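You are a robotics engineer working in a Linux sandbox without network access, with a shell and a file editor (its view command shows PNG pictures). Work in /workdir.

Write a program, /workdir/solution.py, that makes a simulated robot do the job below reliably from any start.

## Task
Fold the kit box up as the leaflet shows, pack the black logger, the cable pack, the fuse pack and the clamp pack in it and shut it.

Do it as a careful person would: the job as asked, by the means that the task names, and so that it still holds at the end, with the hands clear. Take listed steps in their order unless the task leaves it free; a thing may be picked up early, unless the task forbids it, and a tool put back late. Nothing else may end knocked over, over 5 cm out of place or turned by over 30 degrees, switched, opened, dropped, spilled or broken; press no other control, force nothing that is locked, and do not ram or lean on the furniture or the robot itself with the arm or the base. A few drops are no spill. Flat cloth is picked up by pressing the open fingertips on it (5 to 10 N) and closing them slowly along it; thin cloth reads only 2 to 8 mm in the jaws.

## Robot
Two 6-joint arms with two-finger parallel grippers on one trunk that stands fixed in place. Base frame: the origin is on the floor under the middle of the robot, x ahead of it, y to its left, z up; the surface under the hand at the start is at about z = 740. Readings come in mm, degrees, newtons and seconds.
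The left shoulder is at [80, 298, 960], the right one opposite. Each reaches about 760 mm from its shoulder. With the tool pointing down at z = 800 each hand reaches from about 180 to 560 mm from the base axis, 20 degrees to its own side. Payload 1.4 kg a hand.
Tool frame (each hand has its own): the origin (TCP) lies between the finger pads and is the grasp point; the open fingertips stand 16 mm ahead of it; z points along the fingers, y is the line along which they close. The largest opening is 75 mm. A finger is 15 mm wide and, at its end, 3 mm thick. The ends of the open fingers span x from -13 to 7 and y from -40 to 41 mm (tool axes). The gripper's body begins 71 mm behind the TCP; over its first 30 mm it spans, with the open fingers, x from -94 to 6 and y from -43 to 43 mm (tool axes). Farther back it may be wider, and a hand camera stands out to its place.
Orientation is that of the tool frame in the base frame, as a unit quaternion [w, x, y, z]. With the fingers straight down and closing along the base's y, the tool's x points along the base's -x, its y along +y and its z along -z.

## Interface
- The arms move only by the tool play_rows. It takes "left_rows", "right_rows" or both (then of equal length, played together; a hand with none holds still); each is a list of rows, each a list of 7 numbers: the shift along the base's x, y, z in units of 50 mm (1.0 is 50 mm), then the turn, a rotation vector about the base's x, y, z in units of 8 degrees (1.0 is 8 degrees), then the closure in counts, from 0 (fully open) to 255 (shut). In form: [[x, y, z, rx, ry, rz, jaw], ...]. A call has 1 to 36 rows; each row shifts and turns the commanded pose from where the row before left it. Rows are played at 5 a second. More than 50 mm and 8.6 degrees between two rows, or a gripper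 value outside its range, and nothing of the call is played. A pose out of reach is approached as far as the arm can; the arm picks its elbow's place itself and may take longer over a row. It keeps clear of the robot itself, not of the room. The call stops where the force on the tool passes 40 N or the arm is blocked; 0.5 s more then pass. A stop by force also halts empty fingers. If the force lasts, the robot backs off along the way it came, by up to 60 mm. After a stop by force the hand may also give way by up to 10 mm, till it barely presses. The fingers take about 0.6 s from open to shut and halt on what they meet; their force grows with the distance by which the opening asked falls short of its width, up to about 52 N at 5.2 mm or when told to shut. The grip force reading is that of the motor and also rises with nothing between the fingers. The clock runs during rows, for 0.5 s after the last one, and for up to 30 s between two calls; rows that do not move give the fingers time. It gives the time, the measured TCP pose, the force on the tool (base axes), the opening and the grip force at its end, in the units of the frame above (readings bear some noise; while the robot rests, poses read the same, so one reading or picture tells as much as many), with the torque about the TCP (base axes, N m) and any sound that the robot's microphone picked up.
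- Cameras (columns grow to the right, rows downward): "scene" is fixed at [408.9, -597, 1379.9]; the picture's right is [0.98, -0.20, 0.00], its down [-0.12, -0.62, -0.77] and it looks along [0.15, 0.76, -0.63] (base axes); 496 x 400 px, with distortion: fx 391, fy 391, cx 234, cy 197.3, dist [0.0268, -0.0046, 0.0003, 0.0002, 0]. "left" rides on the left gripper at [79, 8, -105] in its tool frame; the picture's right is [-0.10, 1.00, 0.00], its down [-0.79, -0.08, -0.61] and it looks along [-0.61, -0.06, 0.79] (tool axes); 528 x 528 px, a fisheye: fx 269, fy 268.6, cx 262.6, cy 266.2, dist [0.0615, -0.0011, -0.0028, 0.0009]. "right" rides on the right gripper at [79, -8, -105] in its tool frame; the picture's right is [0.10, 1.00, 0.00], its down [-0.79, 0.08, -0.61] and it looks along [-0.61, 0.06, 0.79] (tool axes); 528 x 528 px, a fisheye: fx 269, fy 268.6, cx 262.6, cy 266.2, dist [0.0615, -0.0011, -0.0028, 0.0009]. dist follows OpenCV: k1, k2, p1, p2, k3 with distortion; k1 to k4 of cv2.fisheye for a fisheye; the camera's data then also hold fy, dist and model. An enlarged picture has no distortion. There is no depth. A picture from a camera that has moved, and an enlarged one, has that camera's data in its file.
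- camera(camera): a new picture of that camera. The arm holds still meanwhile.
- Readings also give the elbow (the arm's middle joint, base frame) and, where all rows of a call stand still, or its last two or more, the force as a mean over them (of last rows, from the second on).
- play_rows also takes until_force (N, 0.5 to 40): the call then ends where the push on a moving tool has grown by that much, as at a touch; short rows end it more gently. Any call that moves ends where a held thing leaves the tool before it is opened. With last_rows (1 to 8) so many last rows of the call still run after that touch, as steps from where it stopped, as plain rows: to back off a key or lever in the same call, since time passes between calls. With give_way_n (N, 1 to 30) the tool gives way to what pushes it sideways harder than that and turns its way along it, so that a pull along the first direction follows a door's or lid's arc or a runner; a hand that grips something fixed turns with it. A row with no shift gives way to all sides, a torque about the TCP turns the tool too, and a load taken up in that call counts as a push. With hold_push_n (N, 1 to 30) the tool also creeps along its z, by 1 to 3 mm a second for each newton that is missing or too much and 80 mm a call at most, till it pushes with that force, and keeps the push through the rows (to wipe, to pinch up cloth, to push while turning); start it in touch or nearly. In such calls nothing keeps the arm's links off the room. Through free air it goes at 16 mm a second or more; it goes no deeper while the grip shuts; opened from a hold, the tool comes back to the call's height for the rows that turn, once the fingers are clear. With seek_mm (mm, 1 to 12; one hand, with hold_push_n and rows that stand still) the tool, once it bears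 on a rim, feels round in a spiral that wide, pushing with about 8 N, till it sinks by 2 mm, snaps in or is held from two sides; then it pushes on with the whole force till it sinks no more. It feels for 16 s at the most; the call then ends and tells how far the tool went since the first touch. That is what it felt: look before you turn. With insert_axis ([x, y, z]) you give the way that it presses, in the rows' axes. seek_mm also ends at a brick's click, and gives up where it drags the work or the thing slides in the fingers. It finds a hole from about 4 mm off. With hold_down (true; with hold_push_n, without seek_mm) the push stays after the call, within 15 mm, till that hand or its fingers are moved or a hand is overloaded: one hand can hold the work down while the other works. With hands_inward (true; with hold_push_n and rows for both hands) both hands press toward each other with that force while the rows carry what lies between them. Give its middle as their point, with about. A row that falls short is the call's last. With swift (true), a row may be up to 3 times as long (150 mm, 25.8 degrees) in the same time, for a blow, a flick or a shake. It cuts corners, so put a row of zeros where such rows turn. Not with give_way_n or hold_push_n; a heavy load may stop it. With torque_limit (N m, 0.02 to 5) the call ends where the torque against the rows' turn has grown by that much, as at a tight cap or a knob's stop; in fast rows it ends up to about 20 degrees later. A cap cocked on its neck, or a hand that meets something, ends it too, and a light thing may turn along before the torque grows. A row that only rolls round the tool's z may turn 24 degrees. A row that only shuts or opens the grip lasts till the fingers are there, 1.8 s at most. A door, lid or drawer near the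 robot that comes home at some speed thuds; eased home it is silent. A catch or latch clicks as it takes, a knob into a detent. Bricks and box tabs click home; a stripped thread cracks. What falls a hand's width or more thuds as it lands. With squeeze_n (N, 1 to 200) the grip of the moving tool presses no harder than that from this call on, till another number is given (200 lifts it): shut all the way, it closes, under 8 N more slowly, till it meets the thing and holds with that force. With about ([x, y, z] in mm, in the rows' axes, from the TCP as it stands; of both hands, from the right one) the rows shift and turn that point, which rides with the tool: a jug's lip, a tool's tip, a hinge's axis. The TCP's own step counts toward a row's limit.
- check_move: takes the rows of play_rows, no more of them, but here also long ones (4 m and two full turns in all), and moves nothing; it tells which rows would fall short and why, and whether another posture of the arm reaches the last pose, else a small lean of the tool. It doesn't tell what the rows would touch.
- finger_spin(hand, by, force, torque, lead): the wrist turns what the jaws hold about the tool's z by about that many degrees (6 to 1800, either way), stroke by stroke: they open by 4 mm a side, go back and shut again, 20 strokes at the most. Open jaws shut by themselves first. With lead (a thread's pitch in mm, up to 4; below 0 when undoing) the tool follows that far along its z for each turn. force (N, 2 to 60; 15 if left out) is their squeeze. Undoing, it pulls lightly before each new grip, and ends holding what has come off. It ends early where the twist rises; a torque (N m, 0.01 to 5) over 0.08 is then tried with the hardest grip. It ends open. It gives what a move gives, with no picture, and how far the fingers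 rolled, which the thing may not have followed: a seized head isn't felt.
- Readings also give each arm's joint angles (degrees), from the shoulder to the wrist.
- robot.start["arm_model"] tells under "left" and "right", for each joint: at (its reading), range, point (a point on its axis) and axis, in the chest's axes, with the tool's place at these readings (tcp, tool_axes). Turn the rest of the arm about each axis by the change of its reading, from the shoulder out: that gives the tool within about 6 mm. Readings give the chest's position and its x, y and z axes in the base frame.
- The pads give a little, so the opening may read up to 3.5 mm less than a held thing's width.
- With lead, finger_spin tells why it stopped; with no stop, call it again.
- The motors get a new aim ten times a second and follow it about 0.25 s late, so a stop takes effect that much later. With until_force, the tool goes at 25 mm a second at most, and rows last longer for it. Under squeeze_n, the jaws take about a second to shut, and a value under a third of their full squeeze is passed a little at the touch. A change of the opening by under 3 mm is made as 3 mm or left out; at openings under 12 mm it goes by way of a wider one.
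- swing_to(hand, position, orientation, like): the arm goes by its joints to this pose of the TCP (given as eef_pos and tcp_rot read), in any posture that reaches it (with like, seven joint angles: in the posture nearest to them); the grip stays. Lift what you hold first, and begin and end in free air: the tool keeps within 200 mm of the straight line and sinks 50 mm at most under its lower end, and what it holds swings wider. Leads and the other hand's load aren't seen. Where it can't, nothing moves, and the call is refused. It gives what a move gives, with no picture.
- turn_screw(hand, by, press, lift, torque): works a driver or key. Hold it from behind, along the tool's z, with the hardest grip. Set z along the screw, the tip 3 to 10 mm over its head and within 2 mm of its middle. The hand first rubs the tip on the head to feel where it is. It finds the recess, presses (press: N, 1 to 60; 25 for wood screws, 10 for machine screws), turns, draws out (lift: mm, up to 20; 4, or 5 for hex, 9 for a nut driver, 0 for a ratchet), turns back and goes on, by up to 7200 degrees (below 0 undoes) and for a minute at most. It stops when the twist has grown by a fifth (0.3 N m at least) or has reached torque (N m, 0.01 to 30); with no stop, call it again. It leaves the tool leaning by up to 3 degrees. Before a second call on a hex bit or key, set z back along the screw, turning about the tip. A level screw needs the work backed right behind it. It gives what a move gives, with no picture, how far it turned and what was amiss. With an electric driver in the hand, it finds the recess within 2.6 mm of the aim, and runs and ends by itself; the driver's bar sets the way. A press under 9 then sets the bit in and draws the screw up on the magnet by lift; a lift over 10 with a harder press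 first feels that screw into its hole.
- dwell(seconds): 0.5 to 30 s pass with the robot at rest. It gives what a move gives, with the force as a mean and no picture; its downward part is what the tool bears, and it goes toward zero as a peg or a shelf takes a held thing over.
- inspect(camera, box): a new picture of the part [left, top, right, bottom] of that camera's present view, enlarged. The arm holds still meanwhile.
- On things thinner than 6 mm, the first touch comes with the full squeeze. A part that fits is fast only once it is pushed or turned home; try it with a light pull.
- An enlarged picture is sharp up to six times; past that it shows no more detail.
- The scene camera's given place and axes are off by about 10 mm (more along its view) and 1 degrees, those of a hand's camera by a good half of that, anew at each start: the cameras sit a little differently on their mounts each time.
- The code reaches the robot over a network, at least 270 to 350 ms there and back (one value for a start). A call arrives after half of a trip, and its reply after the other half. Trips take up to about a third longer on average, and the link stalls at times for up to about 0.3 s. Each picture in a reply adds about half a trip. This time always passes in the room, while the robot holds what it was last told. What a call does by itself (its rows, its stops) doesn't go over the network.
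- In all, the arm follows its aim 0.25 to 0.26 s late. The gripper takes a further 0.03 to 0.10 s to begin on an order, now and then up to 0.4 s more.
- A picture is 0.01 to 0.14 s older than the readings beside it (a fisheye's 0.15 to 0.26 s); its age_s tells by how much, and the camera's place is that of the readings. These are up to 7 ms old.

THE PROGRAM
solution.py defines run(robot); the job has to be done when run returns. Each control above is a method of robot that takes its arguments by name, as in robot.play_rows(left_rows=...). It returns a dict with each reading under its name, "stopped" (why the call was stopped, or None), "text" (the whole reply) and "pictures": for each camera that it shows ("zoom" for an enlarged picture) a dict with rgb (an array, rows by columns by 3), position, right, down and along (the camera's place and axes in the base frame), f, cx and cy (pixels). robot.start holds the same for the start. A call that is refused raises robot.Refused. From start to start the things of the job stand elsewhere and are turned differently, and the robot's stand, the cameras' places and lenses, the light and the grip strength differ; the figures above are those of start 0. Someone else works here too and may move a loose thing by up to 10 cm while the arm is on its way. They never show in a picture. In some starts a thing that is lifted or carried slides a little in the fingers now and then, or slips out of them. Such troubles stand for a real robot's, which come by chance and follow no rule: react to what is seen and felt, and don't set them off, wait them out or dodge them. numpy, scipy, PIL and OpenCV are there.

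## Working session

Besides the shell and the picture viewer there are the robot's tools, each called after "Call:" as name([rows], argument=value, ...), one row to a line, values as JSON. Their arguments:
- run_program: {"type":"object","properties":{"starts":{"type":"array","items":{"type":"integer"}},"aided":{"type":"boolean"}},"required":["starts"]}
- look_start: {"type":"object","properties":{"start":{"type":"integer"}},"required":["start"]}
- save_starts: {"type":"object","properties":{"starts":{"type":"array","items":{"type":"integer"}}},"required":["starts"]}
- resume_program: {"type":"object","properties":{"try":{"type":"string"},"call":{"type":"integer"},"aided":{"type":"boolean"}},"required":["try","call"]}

Start 0 reads:
clock: 0.0
left_eef_pos: [292.4, 267.5, 1006.1]
left_tcp_rot: [0.006, 0.002, 1.0, -0.004]
left_contact_force: [0.3, -0.4, -0.9]
left_ft_torque: [-0.01, -0.02, -0.01]
left_gripper_width: 75.1
left_grip_force: 0.0
left_joint angles: [6.5, 0.9, 0.0, 97.6, 80.8, 89.6, 6.3]
left_elbow: [84.0, 296.8, 1223.9]
right_eef_pos: [327.2, -77.9, 949.5]
right_tcp_rot: [0.009, -0.007, 1.0, -0.005]
right_contact_force: [0.6, 0.0, -0.5]
right_ft_torque: [0.03, -0.02, -0.04]
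right_gripper_width: 75.1
right_grip_force: 0.0
right_joint angles: [36.0, 24.2, 0.0, 81.8, 73.5, 91.1, 35.3]
right_elbow: [164.1, -224.2, 1201.1]
chest position: [-0.1, -0.1, 960.0]
chest axes: [[1.0, 0.0004, 0.0], [-0.0004, 1.0, 0.0], [0.0, 0.0, 1.0]]
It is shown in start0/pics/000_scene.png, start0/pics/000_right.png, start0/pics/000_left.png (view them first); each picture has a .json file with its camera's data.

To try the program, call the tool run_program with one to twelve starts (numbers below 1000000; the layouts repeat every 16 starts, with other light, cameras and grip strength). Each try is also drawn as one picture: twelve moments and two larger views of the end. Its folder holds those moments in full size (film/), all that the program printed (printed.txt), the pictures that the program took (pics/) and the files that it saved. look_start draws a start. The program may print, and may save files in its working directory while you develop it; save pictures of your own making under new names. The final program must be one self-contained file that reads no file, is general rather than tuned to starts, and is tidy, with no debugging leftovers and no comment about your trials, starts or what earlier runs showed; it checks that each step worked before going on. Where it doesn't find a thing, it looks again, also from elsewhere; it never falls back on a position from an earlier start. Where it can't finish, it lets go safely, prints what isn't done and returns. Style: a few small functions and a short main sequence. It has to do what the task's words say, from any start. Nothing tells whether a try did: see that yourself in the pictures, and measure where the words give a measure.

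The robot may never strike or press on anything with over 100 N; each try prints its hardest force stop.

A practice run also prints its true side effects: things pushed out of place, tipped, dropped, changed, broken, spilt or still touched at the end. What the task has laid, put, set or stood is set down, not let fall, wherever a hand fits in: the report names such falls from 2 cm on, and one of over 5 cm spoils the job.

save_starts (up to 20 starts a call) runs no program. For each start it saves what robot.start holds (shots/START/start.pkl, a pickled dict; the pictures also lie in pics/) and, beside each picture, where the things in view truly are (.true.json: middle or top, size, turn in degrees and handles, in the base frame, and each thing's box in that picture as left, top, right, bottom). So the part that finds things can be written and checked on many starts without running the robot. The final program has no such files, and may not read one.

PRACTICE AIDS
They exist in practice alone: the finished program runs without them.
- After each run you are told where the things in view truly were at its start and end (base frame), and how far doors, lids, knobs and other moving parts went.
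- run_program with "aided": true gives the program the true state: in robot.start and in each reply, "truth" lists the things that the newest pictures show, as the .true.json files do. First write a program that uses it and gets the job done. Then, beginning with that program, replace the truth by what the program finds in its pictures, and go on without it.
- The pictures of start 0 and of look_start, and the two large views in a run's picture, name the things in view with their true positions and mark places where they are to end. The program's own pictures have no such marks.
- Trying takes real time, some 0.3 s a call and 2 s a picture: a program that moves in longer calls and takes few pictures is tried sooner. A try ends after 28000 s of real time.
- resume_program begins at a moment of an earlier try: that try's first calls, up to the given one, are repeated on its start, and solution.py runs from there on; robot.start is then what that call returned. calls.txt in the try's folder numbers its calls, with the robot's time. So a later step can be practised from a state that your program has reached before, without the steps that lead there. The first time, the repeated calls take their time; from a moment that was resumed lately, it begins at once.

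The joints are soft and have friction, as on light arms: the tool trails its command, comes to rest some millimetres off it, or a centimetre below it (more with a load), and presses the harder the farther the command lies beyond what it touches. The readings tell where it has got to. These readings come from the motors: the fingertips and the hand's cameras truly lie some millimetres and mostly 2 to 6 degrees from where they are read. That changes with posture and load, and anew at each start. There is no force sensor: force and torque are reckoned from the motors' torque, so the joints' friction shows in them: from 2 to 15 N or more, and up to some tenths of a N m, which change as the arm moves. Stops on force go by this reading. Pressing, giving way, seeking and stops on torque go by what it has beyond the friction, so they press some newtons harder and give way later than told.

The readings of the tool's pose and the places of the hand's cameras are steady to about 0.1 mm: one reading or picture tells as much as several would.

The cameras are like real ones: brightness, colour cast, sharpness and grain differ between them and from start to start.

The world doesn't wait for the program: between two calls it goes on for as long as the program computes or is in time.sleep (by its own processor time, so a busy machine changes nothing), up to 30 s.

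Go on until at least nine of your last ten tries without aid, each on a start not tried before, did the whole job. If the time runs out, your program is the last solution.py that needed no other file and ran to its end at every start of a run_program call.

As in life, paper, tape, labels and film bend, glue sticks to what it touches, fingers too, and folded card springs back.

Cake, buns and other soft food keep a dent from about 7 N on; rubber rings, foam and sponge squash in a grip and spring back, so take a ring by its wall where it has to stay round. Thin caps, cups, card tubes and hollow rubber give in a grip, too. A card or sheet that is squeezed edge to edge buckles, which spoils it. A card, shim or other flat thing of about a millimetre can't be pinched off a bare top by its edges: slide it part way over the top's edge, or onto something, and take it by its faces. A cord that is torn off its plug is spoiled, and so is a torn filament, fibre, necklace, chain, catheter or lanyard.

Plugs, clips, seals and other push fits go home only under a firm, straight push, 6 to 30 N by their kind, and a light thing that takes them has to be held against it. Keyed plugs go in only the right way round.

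```bash
cd /workdir; ls -laR . | head -50; for f in start0/pics/*.json; do echo $f; cat $f; echo; done; nproc; free -g; python3 -V
```

```text
.:
total 16
drwxr-xr-x  4 agent agent 4096 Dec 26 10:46 .
drwxr-xr-x 22 root  root  4096 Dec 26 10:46 ..
drwxr-xr-x  2 agent agent 4096 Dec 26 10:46 pics
drwxr-xr-x  3 agent agent 4096 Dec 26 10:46 start0

./pics:
total 8
drwxr-xr-x 2 agent agent 4096 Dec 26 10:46 .
drwxr-xr-x 4 agent agent 4096 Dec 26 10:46 ..

./start0:
total 12
drwxr-xr-x 3 agent agent 4096 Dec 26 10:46 .
drwxr-xr-x 4 agent agent 4096 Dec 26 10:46 ..
drwxr-xr-x 2 agent agent 4096 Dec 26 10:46 pics

./start0/pics:
total 1024
drwxr-xr-x 2 agent agent   4096 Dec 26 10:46 .
drwxr-xr-x 3 agent agent   4096 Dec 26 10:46 ..
-rw-r--r-- 1 agent agent    275 Jan  1  1970 000_left.json
-rw-r--r-- 1 agent agent 339926 Jan  1  1970 000_left.png
-rw-r--r-- 1 agent agent    274 Jan  1  1970 000_right.json
-rw-r--r-- 1 agent agent 416488 Jan  1  1970 000_right.png
-rw-r--r-- 1 agent agent    275 Jan  1  1970 000_scene.json
-rw-r--r-- 1 agent agent 267560 Jan  1  1970 000_scene.png
start0/pics/000_left.json
{"position": [212.4, 276.5, 1109.3], "right": [0.1003, 0.9949, -0.0078], "down": [0.7799, -0.0737, 0.6215], "along": [0.6177, -0.0684, -0.7834], "f": 269.0, "cx": 262.6, "cy": 266.2, "fy": 268.6, "dist": [0.0615, -0.0011, -0.0028, 0.0009], "model": "fisheye", "age_s": 0.168}
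start0/pics/000_right.json
{"position": [246.9, -84.7, 1052.5], "right": [-0.1108, 0.9937, -0.0134], "down": [0.7756, 0.0948, 0.6241], "along": [0.6214, 0.0588, -0.7813], "f": 269.0, "cx": 262.6, "cy": 266.2, "fy": 268.6, "dist": [0.0615, -0.0011, -0.0028, 0.0009], "model": "fisheye", "age_s": 0.224}
start0/pics/000_scene.json
{"position": [408.9, -597.0, 1379.9], "right": [0.9808, -0.1952, 0.0], "down": [-0.1238, -0.6219, -0.7732], "along": [0.1509, 0.7584, -0.6341], "f": 391.0, "cx": 234.0, "cy": 197.3, "fy": 391.0, "dist": [0.0268, -0.0046, 0.0003, 0.0002, 0], "model": "radial", "age_s": 0.109}
2
               total        used        free      shared  buff/cache   available
Mem:               3           0           3           0           0           3
Swap:              0           0           0
Python 3.13.15
```

View /workdir/start0/pics/000_scene.png

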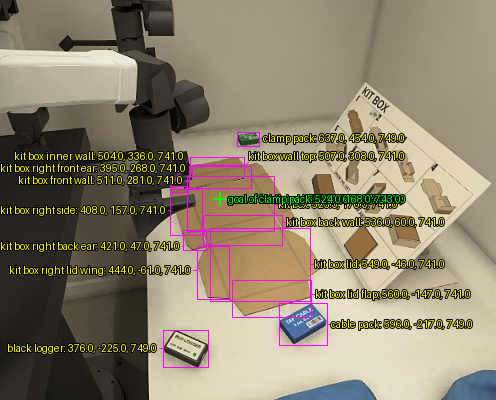

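View /workdir/start0/pics/000_right.png

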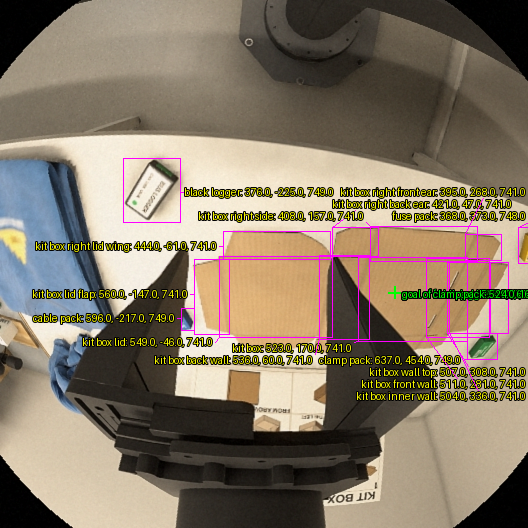

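View /workdir/start0/pics/000_left.png

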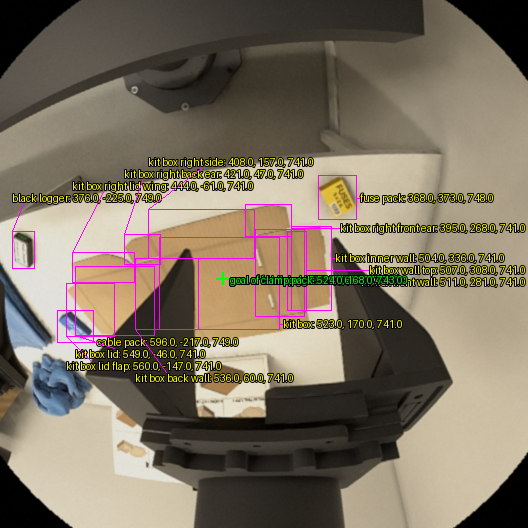

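Call:
save_starts(starts=[0,1,2,3,4,5,6,7,8,9,10,11,12,13,14,15])

```text
shots/0: start.pkl, pics/000_scene.true.json, pics/000_right.true.json, pics/000_left.true.json
shots/1: start.pkl, pics/000_scene.true.json, pics/000_right.true.json, pics/000_left.true.json
shots/2: start.pkl, pics/000_scene.true.json, pics/000_right.true.json, pics/000_left.true.json
shots/3: start.pkl, pics/000_scene.true.json, pics/000_right.true.json, pics/000_left.true.json
shots/4: start.pkl, pics/000_scene.true.json, pics/000_right.true.json, pics/000_left.true.json
shots/5: start.pkl, pics/000_scene.true.json, pics/000_right.true.json, pics/000_left.true.json
shots/6: start.pkl, pics/000_scene.true.json, pics/000_right.true.json, pics/000_left.true.json
shots/7: start.pkl, pics/000_scene.true.json, pics/000_right.true.json, pics/000_left.true.json
shots/8: start.pkl, pics/000_scene.true.json, pics/000_right.true.json, pics/000_left.true.json
shots/9: start.pkl, pics/000_scene.true.json, pics/000_right.true.json, pics/000_left.true.json
shots/10: start.pkl, pics/000_scene.true.json, pics/000_right.true.json, pics/000_left.true.json
shots/11: start.pkl, pics/000_scene.true.json, pics/000_right.true.json, pics/000_left.true.json
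shots/12: start.pkl, pics/000_scene.true.json, pics/000_right.true.json, pics/000_left.true.json
shots/13: start.pkl, pics/000_scene.true.json, pics/000_right.true.json, pics/000_left.true.json
shots/14: start.pkl, pics/000_scene.true.json, pics/000_right.true.json, pics/000_left.true.json
shots/15: start.pkl, pics/000_scene.true.json, pics/000_right.true.json, pics/000_left.true.json
```

```bash
cd /workdir; ls -R shots/0; cat shots/0/pics/000_scene.true.json; echo; python3 -c "
import pickle
d=pickle.load(open('shots/0/start.pkl','rb'))
for k,v in d.items():
    if k=='pictures':
        for c,p in v.items(): print(c,{a:(b if a!='rgb' else b.shape) for a,b in p.items()})
    else: print(k,':',v)
"; pip list 2>/dev/null
```

```text
shots/0:
pics
start.pkl

shots/0/pics:
000_left.json
000_left.png
000_left.true.json
000_right.json
000_right.png
000_right.true.json
000_scene.json
000_scene.png
000_scene.true.json
{"time_s": 0.0, "things": [{"name": "kit box", "centre": [523.0, 170.0, 741.0], "size": [183.0, 173.0, 3.0], "yaw": -173.0, "tilt": 0, "foot_top_z": [740.0, 743.0], "box": [187, 176, 274, 231]}, {"name": "black logger", "centre": [376.0, -225.0, 749.0], "size": [70.0, 40.0, 18.0], "yaw": -36.0, "tilt": 0, "foot_top_z": [740.0, 758.0], "box": [163, 330, 208, 367]}, {"name": "kit box inside", "top": [524.0, 168.0, 743.0], "size": [156.0, 136.0], "yaw": -173.0}, {"name": "cable pack", "centre": [596.0, -217.0, 749.0], "size": [75.0, 45.0, 18.0], "yaw": 20.0, "tilt": 0, "foot_top_z": [740.0, 758.0], "box": [279, 303, 327, 345]}, {"name": "fuse pack", "centre": [368.0, 373.0, 748.0], "size": [50.0, 35.0, 17.0], "yaw": 26.0, "tilt": 0, "foot_top_z": [740.0, 757.0]}, {"name": "clamp pack", "centre": [637.0, 454.0, 749.0], "size": [60.0, 40.0, 18.0], "yaw": 5.0, "tilt":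 0, "foot_top_z": [740.0, 758.0], "box": [237, 132, 259, 146]}, {"name": "kit box right lid wing", "centre": [444.0, -61.0, 741.0], "handles": [[431.0, -74.0, 741.0]], "moves": "turns", "axis": [-0.12, 0.99, 0.0], "pivot": [462.0, -56.0, 741.0], "now": 0.0, "shut_open": [90.0, 0.0], "box": [197, 246, 229, 299]}, {"name": "kit box right back ear", "centre": [421.0, 47.0, 741.0], "handles": [[428.0, 26.0, 741.0]], "moves": "turns", "axis": [-0.99, -0.12, 0.0], "pivot": [417.0, 74.0, 741.0], "now": 0.0, "shut_open": [90.0, 0.0], "box": [183, 230, 206, 250]}, {"name": "kit box right front ear", "centre": [395.0, 268.0, 741.0], "handles": [[397.0, 291.0, 741.0]], "moves": "turns", "axis": [0.99, 0.12, 0.0], "pivot": [398.0, 239.0, 741.0], "now": -0.0, "shut_open": [90.0, 0.0], "box": [170, 186, 186, 192]}, {"name": "kit box lid", "centre": [549.0, -46.0, 741.0], "moves": "turns", "axis": [-0.99, -0.12, 0.0], "pivot": [539.0, 35.0, 741.0], "now": 0.0, "shut_open": [90.0, 0.0], "box": [210, 228, 310, 301]}, {"name": "kit box right side", "centre": [408.0, 157.0, 741.0], "moves": "turns", "axis": [-0.12, 0.99, 0.0], "pivot": [433.0, 160.0, 741.0], "now": 0.0, "shut_open": [90.0, 0.0], "box": [170, 189, 202, 235]}, {"name": "kit box lid flap", "centre": [560.0, -147.0, 741.0], "handles": [[562.0, -159.0, 741.0]], "moves": "turns", "axis": [-0.99, -0.12, 0.0], "pivot": [558.0, -127.0, 741.0], "now": 0.0, "shut_open": [90.0, 0.0], "box": [232, 280, 311, 317]}, {"name": "kit box back wall", "centre": [536.0, 60.0, 741.0], "moves": "turns", "axis": [-0.99, -0.12, 0.0], "pivot": [534.0, 84.0, 741.0], "now": -0.0, "shut_open": [90.0, 0.0], "box": [203, 215, 282, 245]}, {"name": "kit box wall top", "centre": [507.0, 308.0, 741.0], "moves": "turns", "axis": [0.99, 0.12, 0.0], "pivot": [508.0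, 305.0, 741.0], "now": -0.0, "shut_open": [90.0, 0.0], "box": [192, 165, 244, 176]}, {"name": "kit box front wall", "centre": [511.0, 281.0, 741.0], "moves": "turns", "axis": [0.99, 0.12, 0.0], "pivot": [513.0, 256.0, 741.0], "now": -0.0, "shut_open": [90.0, 0.0], "box": [189, 166, 251, 188]}, {"name": "kit box inner wall", "centre": [504.0, 336.0, 741.0], "handles": [[502.0, 352.0, 741.0]], "moves": "turns", "axis": [0.99, 0.12, 0.0], "pivot": [507.0, 312.0, 741.0], "now": -0.0, "shut_open": [90.0, 0.0], "box": [190, 157, 244, 176]}]}
stopped : None
text : clock: 0.0
left_eef_pos: [292.4, 267.5, 1006.1]
left_tcp_rot: [0.006, 0.002, 1.0, -0.004]
left_contact_force: [0.3, -0.4, -0.9]
left_ft_torque: [-0.01, -0.02, -0.01]
left_gripper_width: 75.1
left_grip_force: 0.0
left_joint angles: [6.5, 0.9, 0.0, 97.6, 80.8, 89.6, 6.3]
left_elbow: [84.0, 296.8, 1223.9]
right_eef_pos: [327.2, -77.9, 949.5]
right_tcp_rot: [0.009, -0.007, 1.0, -0.005]
right_contact_force: [0.6, 0.0, -0.5]
right_ft_torque: [0.03, -0.02, -0.04]
right_gripper_width: 75.1
right_grip_force: 0.0
right_joint angles: [36.0, 24.2, 0.0, 81.8, 73.5, 91.1, 35.3]
right_elbow: [164.1, -224.2, 1201.1]
chest position: [-0.1, -0.1, 960.0]
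chest axes: [[1.0, 0.0004, 0.0], [-0.0004, 1.0, 0.0], [0.0, 0.0, 1.0]]
clock : 0.0
left_eef_pos : [292.4, 267.5, 1006.1]
left_tcp_rot : [0.006, 0.002, 1.0, -0.004]
left_contact_force : [0.3, -0.4, -0.9]
left_ft_torque : [-0.01, -0.02, -0.01]
left_gripper_width : 75.1
left_grip_force : 0.0
left_joint angles : [6.5, 0.9, 0.0, 97.6, 80.8, 89.6, 6.3]
left_elbow : [84.0, 296.8, 1223.9]
right_eef_pos : [327.2, -77.9, 949.5]
right_tcp_rot : [0.009, -0.007, 1.0, -0.005]
right_contact_force : [0.6, 0.0, -0.5]
right_ft_torque : [0.03, -0.02, -0.04]
right_gripper_width : 75.1
right_grip_force : 0.0
right_joint angles : [36.0, 24.2, 0.0, 81.8, 73.5, 91.1, 35.3]
right_elbow : [164.1, -224.2, 1201.1]
chest position : [-0.1, -0.1, 960.0]
chest axes : [[1.0, 0.0004, 0.0], [-0.0004, 1.0, 0.0], [0.0, 0.0, 1.0]]
scene {'position': array([ 408.9, -597. , 1379.9]), 'right': array([ 0.9808, -0.1952,  0.    ]), 'down': array([-0.1238, -0.6219, -0.7732]), 'along': array([ 0.1509,  0.7584, -0.6341]), 'f': 391.0, 'cx': 234.0, 'cy': 197.3, 'fy': 391.0, 'dist': array([ 0.0268, -0.0046,  0.0003,  0.0002,  0.    ]), 'model': 'radial', 'age_s': 0.109, 'rgb': (400, 496, 3)}
right {'position': array([ 246.9,  -84.7, 1052.5]), 'right': array([-0.1108,  0.9937, -0.0134]), 'down': array([0.7756, 0.0948, 0.6241]), 'along': array([ 0.6214,  0.0588, -0.7813]), 'f': 269.0, 'cx': 262.6, 'cy': 266.2, 'fy': 268.6, 'dist': array([ 0.0615, -0.0011, -0.0028,  0.0009]), 'model': 'fisheye', 'age_s': 0.224, 'rgb': (528, 528, 3)}
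left {'position': array([ 212.4,  276.5, 1109.3]), 'right': array([ 0.1003,  0.9949, -0.0078]), 'down': array([ 0.7799, -0.0737,  0.6215]), 'along': array([ 0.6177, -0.0684, -0.7834]), 'f': 269.0, 'cx': 262.6, 'cy': 266.2, 'fy': 268.6, 'dist': array([ 0.0615, -0.0011, -0.0028,  0.0009]), 'model': 'fisheye', 'age_s': 0.168, 'rgb': (528, 528, 3)}
arm_model : {'left': {'at': [6.52, 0.88, 0.0, 97.64, 80.75, 89.58, 6.31], 'range': [[-148.0, 173.0], [-88.0, 118.0], [0.0, 0.0], [2.0, 175.0], [-88.0, 88.0], [2.0, 178.0], [-118.0, 118.0]], 'point': [[60.0, 300.0, -40.9], [79.9, 297.7, 0.0], [79.9, 297.7, 0.0], [83.9, 297.2, 264.0], [333.5, 268.7, 287.0], [373.6, 264.2, 213.5], [334.8, 268.4, 177.7]], 'axis': [[0.0, 0.0, -1.0], [0.1135, 0.9935, 0.0], [0.0, 0.0, 0.0], [0.1135, 0.9935, 0.0], [0.1135, 0.9935, 0.0], [0.9935, -0.1135, 0.0128], [-0.0119, 0.0087, 0.9999]], 'slides': [False, False, False, False, False, False, False], 'tcp': [292.4, 267.4, 46.2], 'tool_axes': [[-0.9999, 0.0036, -0.0119], [0.0037, 1.0, -0.0087], [0.0119, -0.0087, -0.9999]]}, 'right': {'at': [36.04, 24.25, 0.0, 81.82, 73.47, 91.1, 35.32], 'range': [[-148.0, 173.0], [-88.0, 118.0], [0.0, 0.0], [2.0, 175.0], [-88.0, 88.0], [2.0, 178.0], [-118.0, 118.0]], 'point': [[60.0, -300.0, -40.9], [76.2, -288.2, 0.0], [76.2, -288.2, 0.0], [163.8, -224.4, 240.7], [367.6, -76.1, 230.6], [400.0, -52.6, 156.9], [368.7, -76.2, 121.3]], 'axis': [[0.0, 0.0, 1.0], [-0.5884, 0.8086, 0.0], [0.0, 0.0, 0.0], [-0.5884, 0.8086, 0.0], [-0.5884, 0.8086, 0.0], [-0.8085, -0.5884, -0.008], [0.0177, -0.0108, -0.9998]], 'slides': [False, False, False, False, False, False, False], 'tcp': [327.1, -78.2, -10.5], 'tool_axes': [[-0.9998, -0.0127, -0.0176], [-0.0125, 0.9999, -0.0111], [0.0177, -0.0108, -0.9998]]}}
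```

```bash
cd /workdir; mkdir -p v; python3 -c "
from PIL import Image
ims=[Image.open(f'shots/{i}/pics/000_scene.png') for i in range(16)]
for k in range(2):
    W=Image.new('RGB',(496*4,400*2))
    for i in range(8):
        W.paste(ims[k*8+i],((i%4)*496,(i//4)*400))
    W.save(f'v/all{k}.png')
ims[0].resize((1488,1200),Image.LANCZOS).save('v/s0.png')
"
```

```text
(no output)
```

View /workdir/v/s0.png

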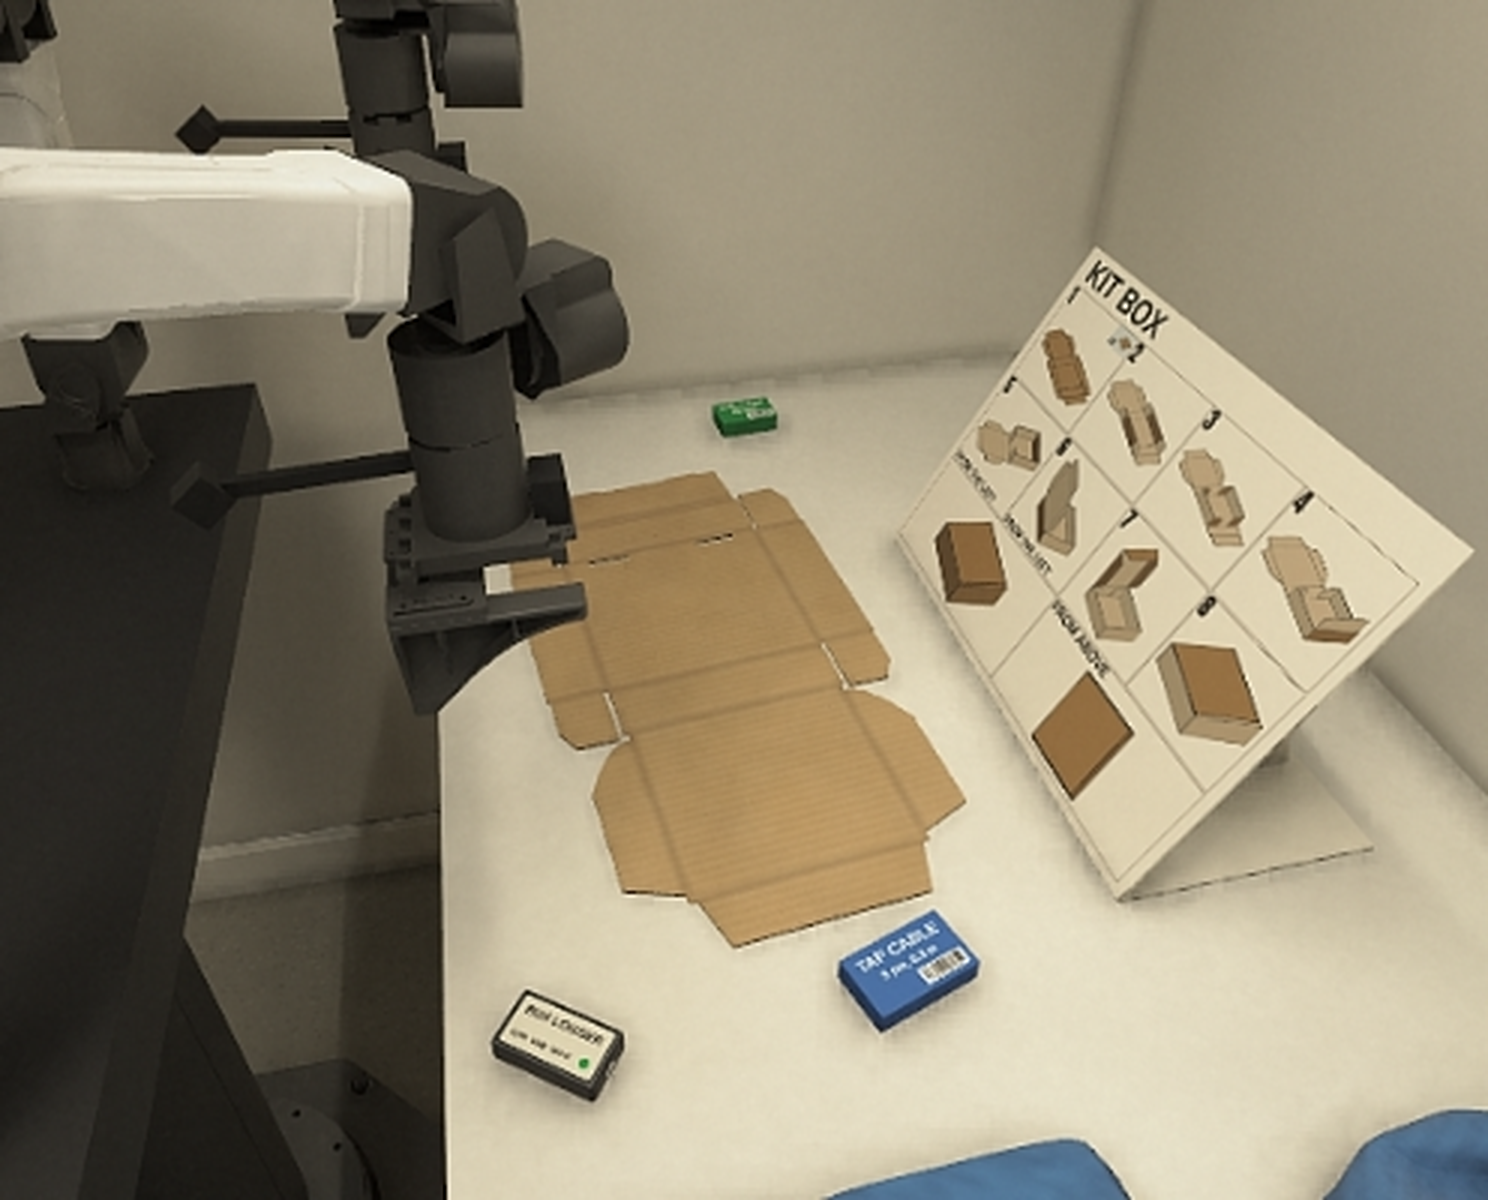

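View /workdir/v/all0.png

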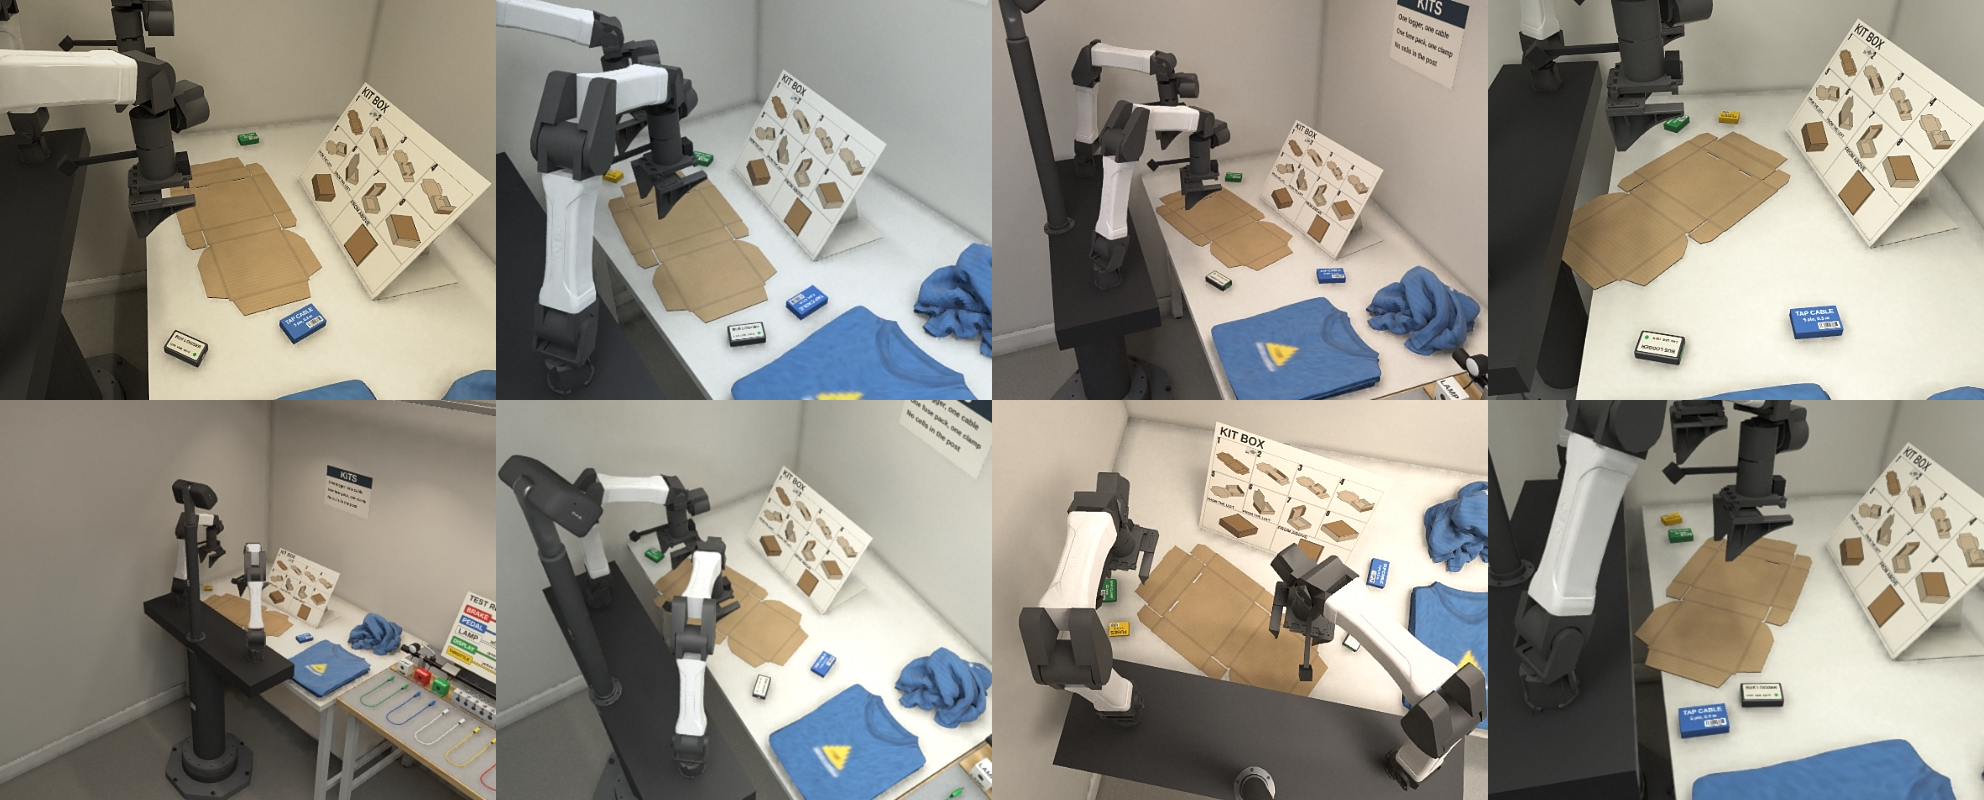

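View /workdir/v/all1.png

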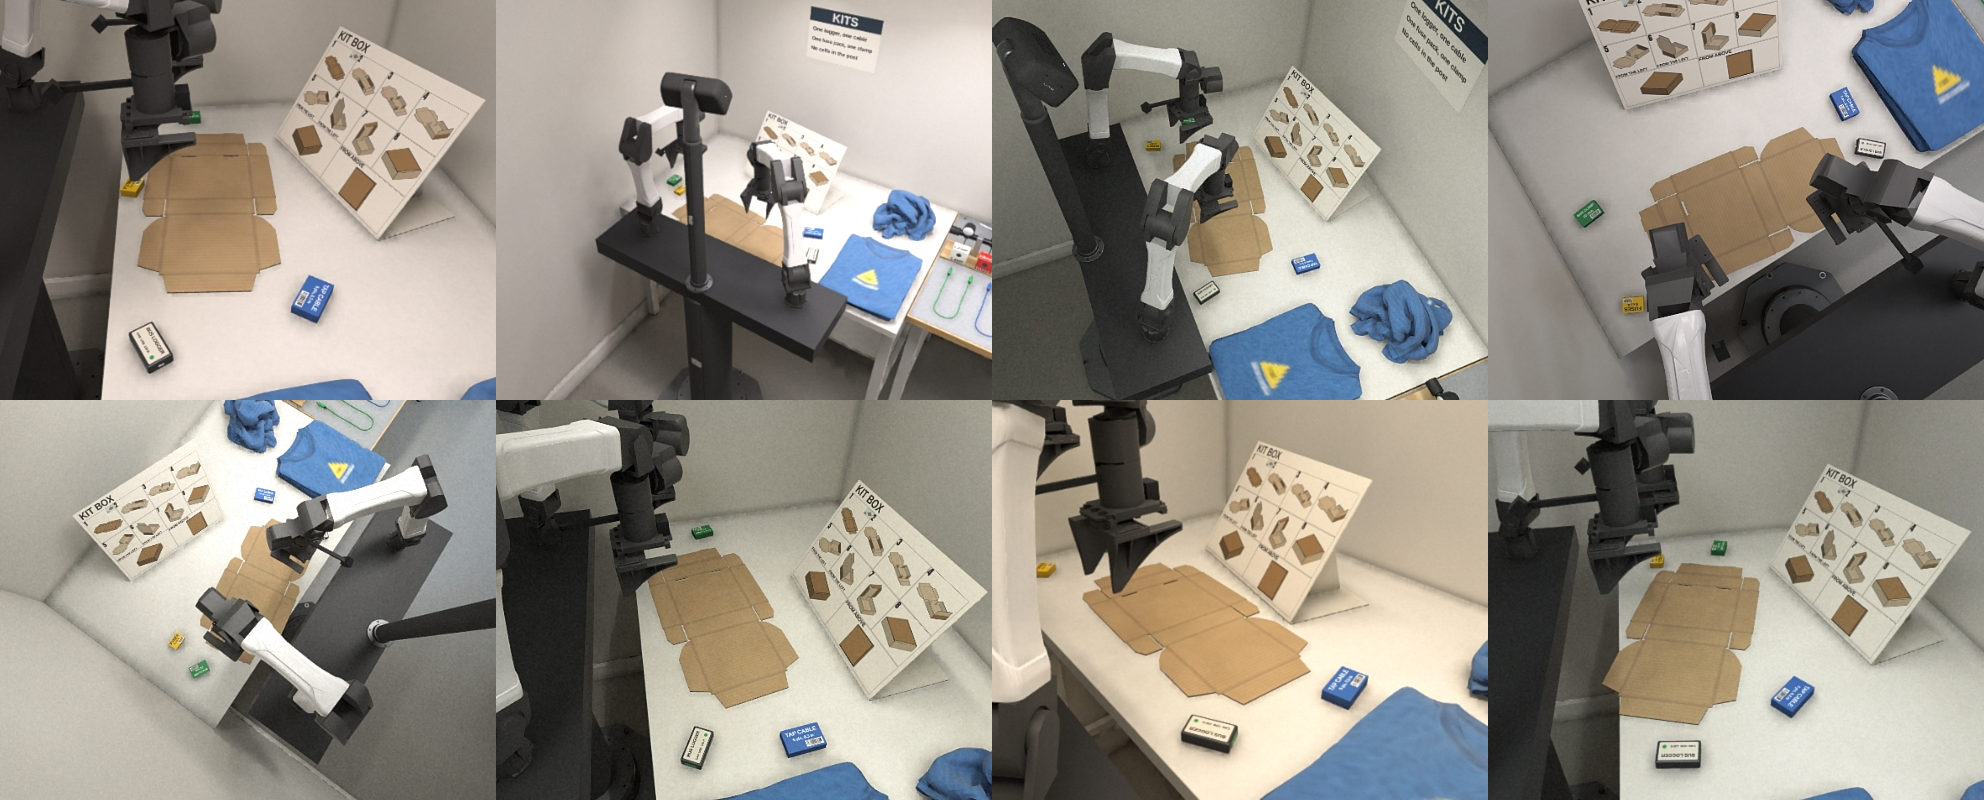

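```bash
cd /workdir; python3 -c "
import json,pickle
for i in range(16):
    T={}
    for c in ['scene','left','right']:
        for t in json.load(open(f'shots/{i}/pics/000_{c}.true.json'))['things']:
            T[t['name']]=t
    d=pickle.load(open(f'shots/{i}/start.pkl','rb'))
    print(i,d['left_eef_pos'],d['right_eef_pos'],d['chest position'],d['scene']['position'],d['scene']['f'])
    for n in ['kit box','kit box inside','black logger','cable pack','fuse pack','clamp pack']:
        t=T.get(n)
        if t: print('   ',n,t.get('centre',t.get('top')),t['size'],t['yaw'])
    if i in (0,3,6): print(list(T))
print(d.keys())
"; python3 -c "import scipy,cv2,numpy;print(scipy.__version__,cv2.__version__,numpy.__version__)"; python3 -c "import mujoco" ; python3 -c "import matplotlib"; which gcc g++
```

```text
1.16.1 4.12.0 2.3.5Traceback (most recent call last):
  File "<string>", line 9, in <module>
    print(i,d['left_eef_pos'],d['right_eef_pos'],d['chest position'],d['scene']['position'],d['scene']['f'])
                                                                     ~^^^^^^^^^
KeyError: 'scene'
Traceback (most recent call last):
  File "<string>", line 1, in <module>
    import matplotlib
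ModuleNotFoundError: No module named 'matplotlib'
which: no gcc in (/usr/local/sbin:/usr/local/bin:/usr/sbin:/usr/bin:/sbin:/bin)
which: no g++ in (/usr/local/sbin:/usr/local/bin:/usr/sbin:/usr/bin:/sbin:/bin)
```

```bash
cd /workdir; cat > solution.py <<'EOF'
import numpy as np
def run(robot):
    print(robot.start.keys())
    r = robot.inspect(camera="scene", box=[205, 15, 400, 170])
    print(r["text"]); print(r.keys()); print({k:v for k,v in r["pictures"]["zoom"].items() if k!='rgb'})
    r = robot.inspect(camera="scene", box=[215, 35, 310, 115])
    r = robot.inspect(camera="scene", box=[295, 50, 390, 130])
    r = robot.inspect(camera="scene", box=[205, 70, 300, 150])
    r = robot.inspect(camera="scene", box=[280, 85, 375, 165])
    r = robot.inspect(camera="scene", box=[140, 135, 270, 265])
    print(robot.start.get("truth"))
EOF
```

```text
(no output)
```

Call:
run_program(starts=[6], aided=true)

```text
start 6: the program ran to its end; ended at 3 s after 6 calls; force stops 0; side effects: none; picture: runs/002_start6/film.png
truly, at the start (base frame, mm): kit box middle [346.0, 183.0, 741.0], turned 153.0 degrees; black logger middle [345.0, -209.0, 749.0], turned -23.0 degrees; kit box inside top [345.0, 182.0, 743.0], turned 153.0 degrees; cable pack middle [532.0, -251.0, 749.0], turned 174.0 degrees; fuse pack middle [247.0, 402.0, 748.0], turned 104.0 degrees; clamp pack middle [343.0, 458.0, 749.0], turned -165.0 degrees; kit box lid middle [246.0, -10.0, 741.0], turned to 0.0 degrees (shut 90.0, open 0.0); kit box right front ear middle [294.0, 336.0, 741.0], turned to -0.0 degrees (shut 90.0, open 0.0); kit box left lid wing middle [339.0, -62.0, 741.0], turned to 0.0 degrees (shut 90.0, open 0.0); kit box wall top middle [409.0, 307.0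, 741.0], turned to -0.0 degrees (shut 90.0, open 0.0); kit box inner wall middle [422.0, 331.0, 741.0], turned to -0.0 degrees (shut 90.0, open 0.0); kit box front wall middle [397.0, 282.0, 741.0], turned to -0.0 degrees (shut 90.0, open 0.0); kit box lid flap middle [200.0, -100.0, 741.0], turned to 0.0 degrees (shut 90.0, open 0.0); kit box back wall middle [295.0, 84.0, 741.0], turned to -0.0 degrees (shut 90.0, open 0.0); kit box right lid wing middle [151.0, 35.0, 741.0], turned to 0.0 degrees (shut 90.0, open 0.0); kit box left back ear middle [398.0, 32.0, 741.0], turned to 0.0 degrees (shut 90.0, open 0.0)
truly, at the end (base frame, mm): kit box middle [346.0, 183.0, 741.0], turned 153.0 degrees; black logger middle [345.0, -209.0, 749.0], turned -23.0 degrees; kit box inside top [345.0, 182.0, 743.0], turned 153.0 degrees; cable pack middle [532.0, -251.0, 749.0], turned 174.0 degrees; fuse pack middle [247.0, 402.0, 748.0], turned 104.0 degrees; clamp pack middle [343.0, 458.0, 749.0], turned -165.0 degrees; kit box lid middle [246.0, -10.0, 741.0], turned to 0.0 degrees (shut 90.0, open 0.0); kit box right front ear middle [294.0, 336.0, 741.0], turned to -0.0 degrees (shut 90.0, open 0.0); kit box left lid wing middle [339.0, -62.0, 741.0], turned to 0.0 degrees (shut 90.0, open 0.0); kit box wall top middle [409.0, 307.0, 741.0], turned to -0.0 degrees (shut 90.0, open 0.0); kit box inner wall middle [422.0, 331.0, 741.0], turned to -0.0 degrees (shut 90.0, open 0.0); kit box front wall middle [397.0, 282.0, 741.0], turned to -0.0 degrees (shut 90.0, open 0.0); kit box lid flap middle [200.0, -100.0, 741.0], turned to 0.0 degrees (shut 90.0, open 0.0); kit box back wall middle [295.0, 84.0, 741.0], turned to -0.0 degrees (shut 90.0, open 0.0); kit box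 right lid wing middle [151.0, 35.0, 741.0], turned to 0.0 degrees (shut 90.0, open 0.0); kit box left back ear middle [398.0, 32.0, 741.0], turned to 0.0 degrees (shut 90.0, open 0.0)
truly, parts that move: kit box lid turns from 90 (shut) to 0 (open) degrees: 0 at the start, 0 to 0 on the way, 0 at the end; kit box right front ear turns from 90 (shut) to 0 (open) degrees: -0 at the start, -0 to -0 on the way, -0 at the end; kit box left lid wing turns from 90 (shut) to 0 (open) degrees: 0 at the start, 0 to 0 on the way, 0 at the end; kit box wall top turns from 90 (shut) to 0 (open) degrees: -0 at the start, -0 to -0 on the way, -0 at the end; kit box inner wall turns from 90 (shut) to 0 (open) degrees: -0 at the start, -0 to -0 on the way, -0 at the end; kit box front wall turns from 90 (shut) to 0 (open) degrees: -0 at the start, -0 to -0 on the way, -0 at the end; kit box lid flap turns from 90 (shut) to 0 (open) degrees: 0 at the start, 0 to 0 on the way, 0 at the end; kit box back wall turns from 90 (shut) to 0 (open) degrees: -0 at the start, -0 to -0 on the way, -0 at the end
.0, 743.0], 'size': [156.0, 136.0], 'yaw': 153.0}, {'name': 'cable pack', 'centre': [532.0, -251.0, 749.0], 'size': [75.0, 45.0, 18.0], 'yaw': 174.0, 'tilt': 0, 'foot_top_z': [740.0, 758.0]}, {'name': 'fuse pack', 'centre': [247.0, 402.0, 748.0], 'size': [50.0, 35.0, 17.0], 'yaw': 104.0, 'tilt': 0, 'foot_top_z': [740.0, 757.0]}, {'name': 'clamp pack', 'centre': [343.0, 458.0, 749.0], 'size': [60.0, 40.0, 18.0], 'yaw': -165.0, 'tilt': 0, 'foot_top_z': [740.0, 758.0]}, {'name': 'kit box lid', 'centre': [246.0, -10.0, 741.0], 'moves': 'turns', 'axis': [-0.89, 0.46, 0.0], 'pivot': [284.0, 62.0, 741.0], 'now': 0.0, 'shut_open': [90.0, 0.0]}, {'name': 'kit box right front ear', 'centre': [294.0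, 336.0, 741.0], 'handles': [[308.0, 354.0, 741.0]], 'moves': 'turns', 'axis': [0.89, -0.46, 0.0], 'pivot': [280.0, 310.0, 741.0], 'now': -0.0, 'shut_open': [90.0, 0.0]}, {'name': 'kit box left lid wing', 'centre': [339.0, -62.0, 741.0], 'handles': [[346.0, -78.0, 741.0]], 'moves': 'turns', 'axis': [-0.46, -0.89, 0.0], 'pivot': [324.0, -50.0, 741.0], 'now': 0.0, 'shut_open': [90.0, 0.0]}, {'name': 'kit box wall top', 'centre': [409.0, 307.0, 741.0], 'moves': 'turns', 'axis': [0.89, -0.46, 0.0], 'pivot': [408.0, 304.0, 741.0], 'now': -0.0, 'shut_open': [90.0, 0.0]}, {'name': 'kit box inner wall', 'centre': [422.0, 331.0, 741.0], 'handles': [[429.0, 346.0, 741.0]], 'moves': 'turns', 'axis': [0.89, -0.46, 0.0], 'pivot': [411.0, 310.0, 741.0], 'now': -0.0, 'shut_open': [90.0, 0.0]}, {'name': 'kit box front wall', 'centre': [397.0, 282.0, 741.0], 'moves': 'turns', 'axis': [0.89, -0.46, 0.0], 'pivot': [385.0, 260.0, 741.0], 'now': -0.0, 'shut_open': [90.0, 0.0]}, {'name': 'kit box lid flap', 'centre': [200.0, -100.0, 741.0], 'handles': [[194.0, -112.0, 741.0]], 'moves': 'turns', 'axis': [-0.89, 0.46, 0.0], 'pivot': [209.0, -82.0, 741.0], 'now': 0.0, 'shut_open': [90.0, 0.0]}, {'name': 'kit box back wall', 'centre': [295.0, 84.0, 741.0], 'moves': 'turns', 'axis': [-0.89, 0.46, 0.0], 'pivot': [306.0, 106.0, 741.0], 'now': -0.0, 'shut_open': [90.0, 0.0]}, {'name': 'kit box right lid wing', 'centre': [151.0, 35.0, 741.0], 'handles': [[133.0, 32.0, 741.0]], 'moves': 'turns', 'axis': [0.46, 0.89, 0.0], 'pivot': [169.0, 30.0, 741.0], 'now': 0.0, 'shut_open': [90.0, 0.0]}, {'name': 'kit box left back ear', 'centre': [398.0, 32.0, 741.0], 'handles': [[380.0, 17.0, 741.0]], 'moves': 'turns', 'axis': [-0.89, 0.46, 0.0], 'pivot': [411.0, 56.0, 741.0], 'now': 0.0, 'shut_open': [90.0, 0.0]}]
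```

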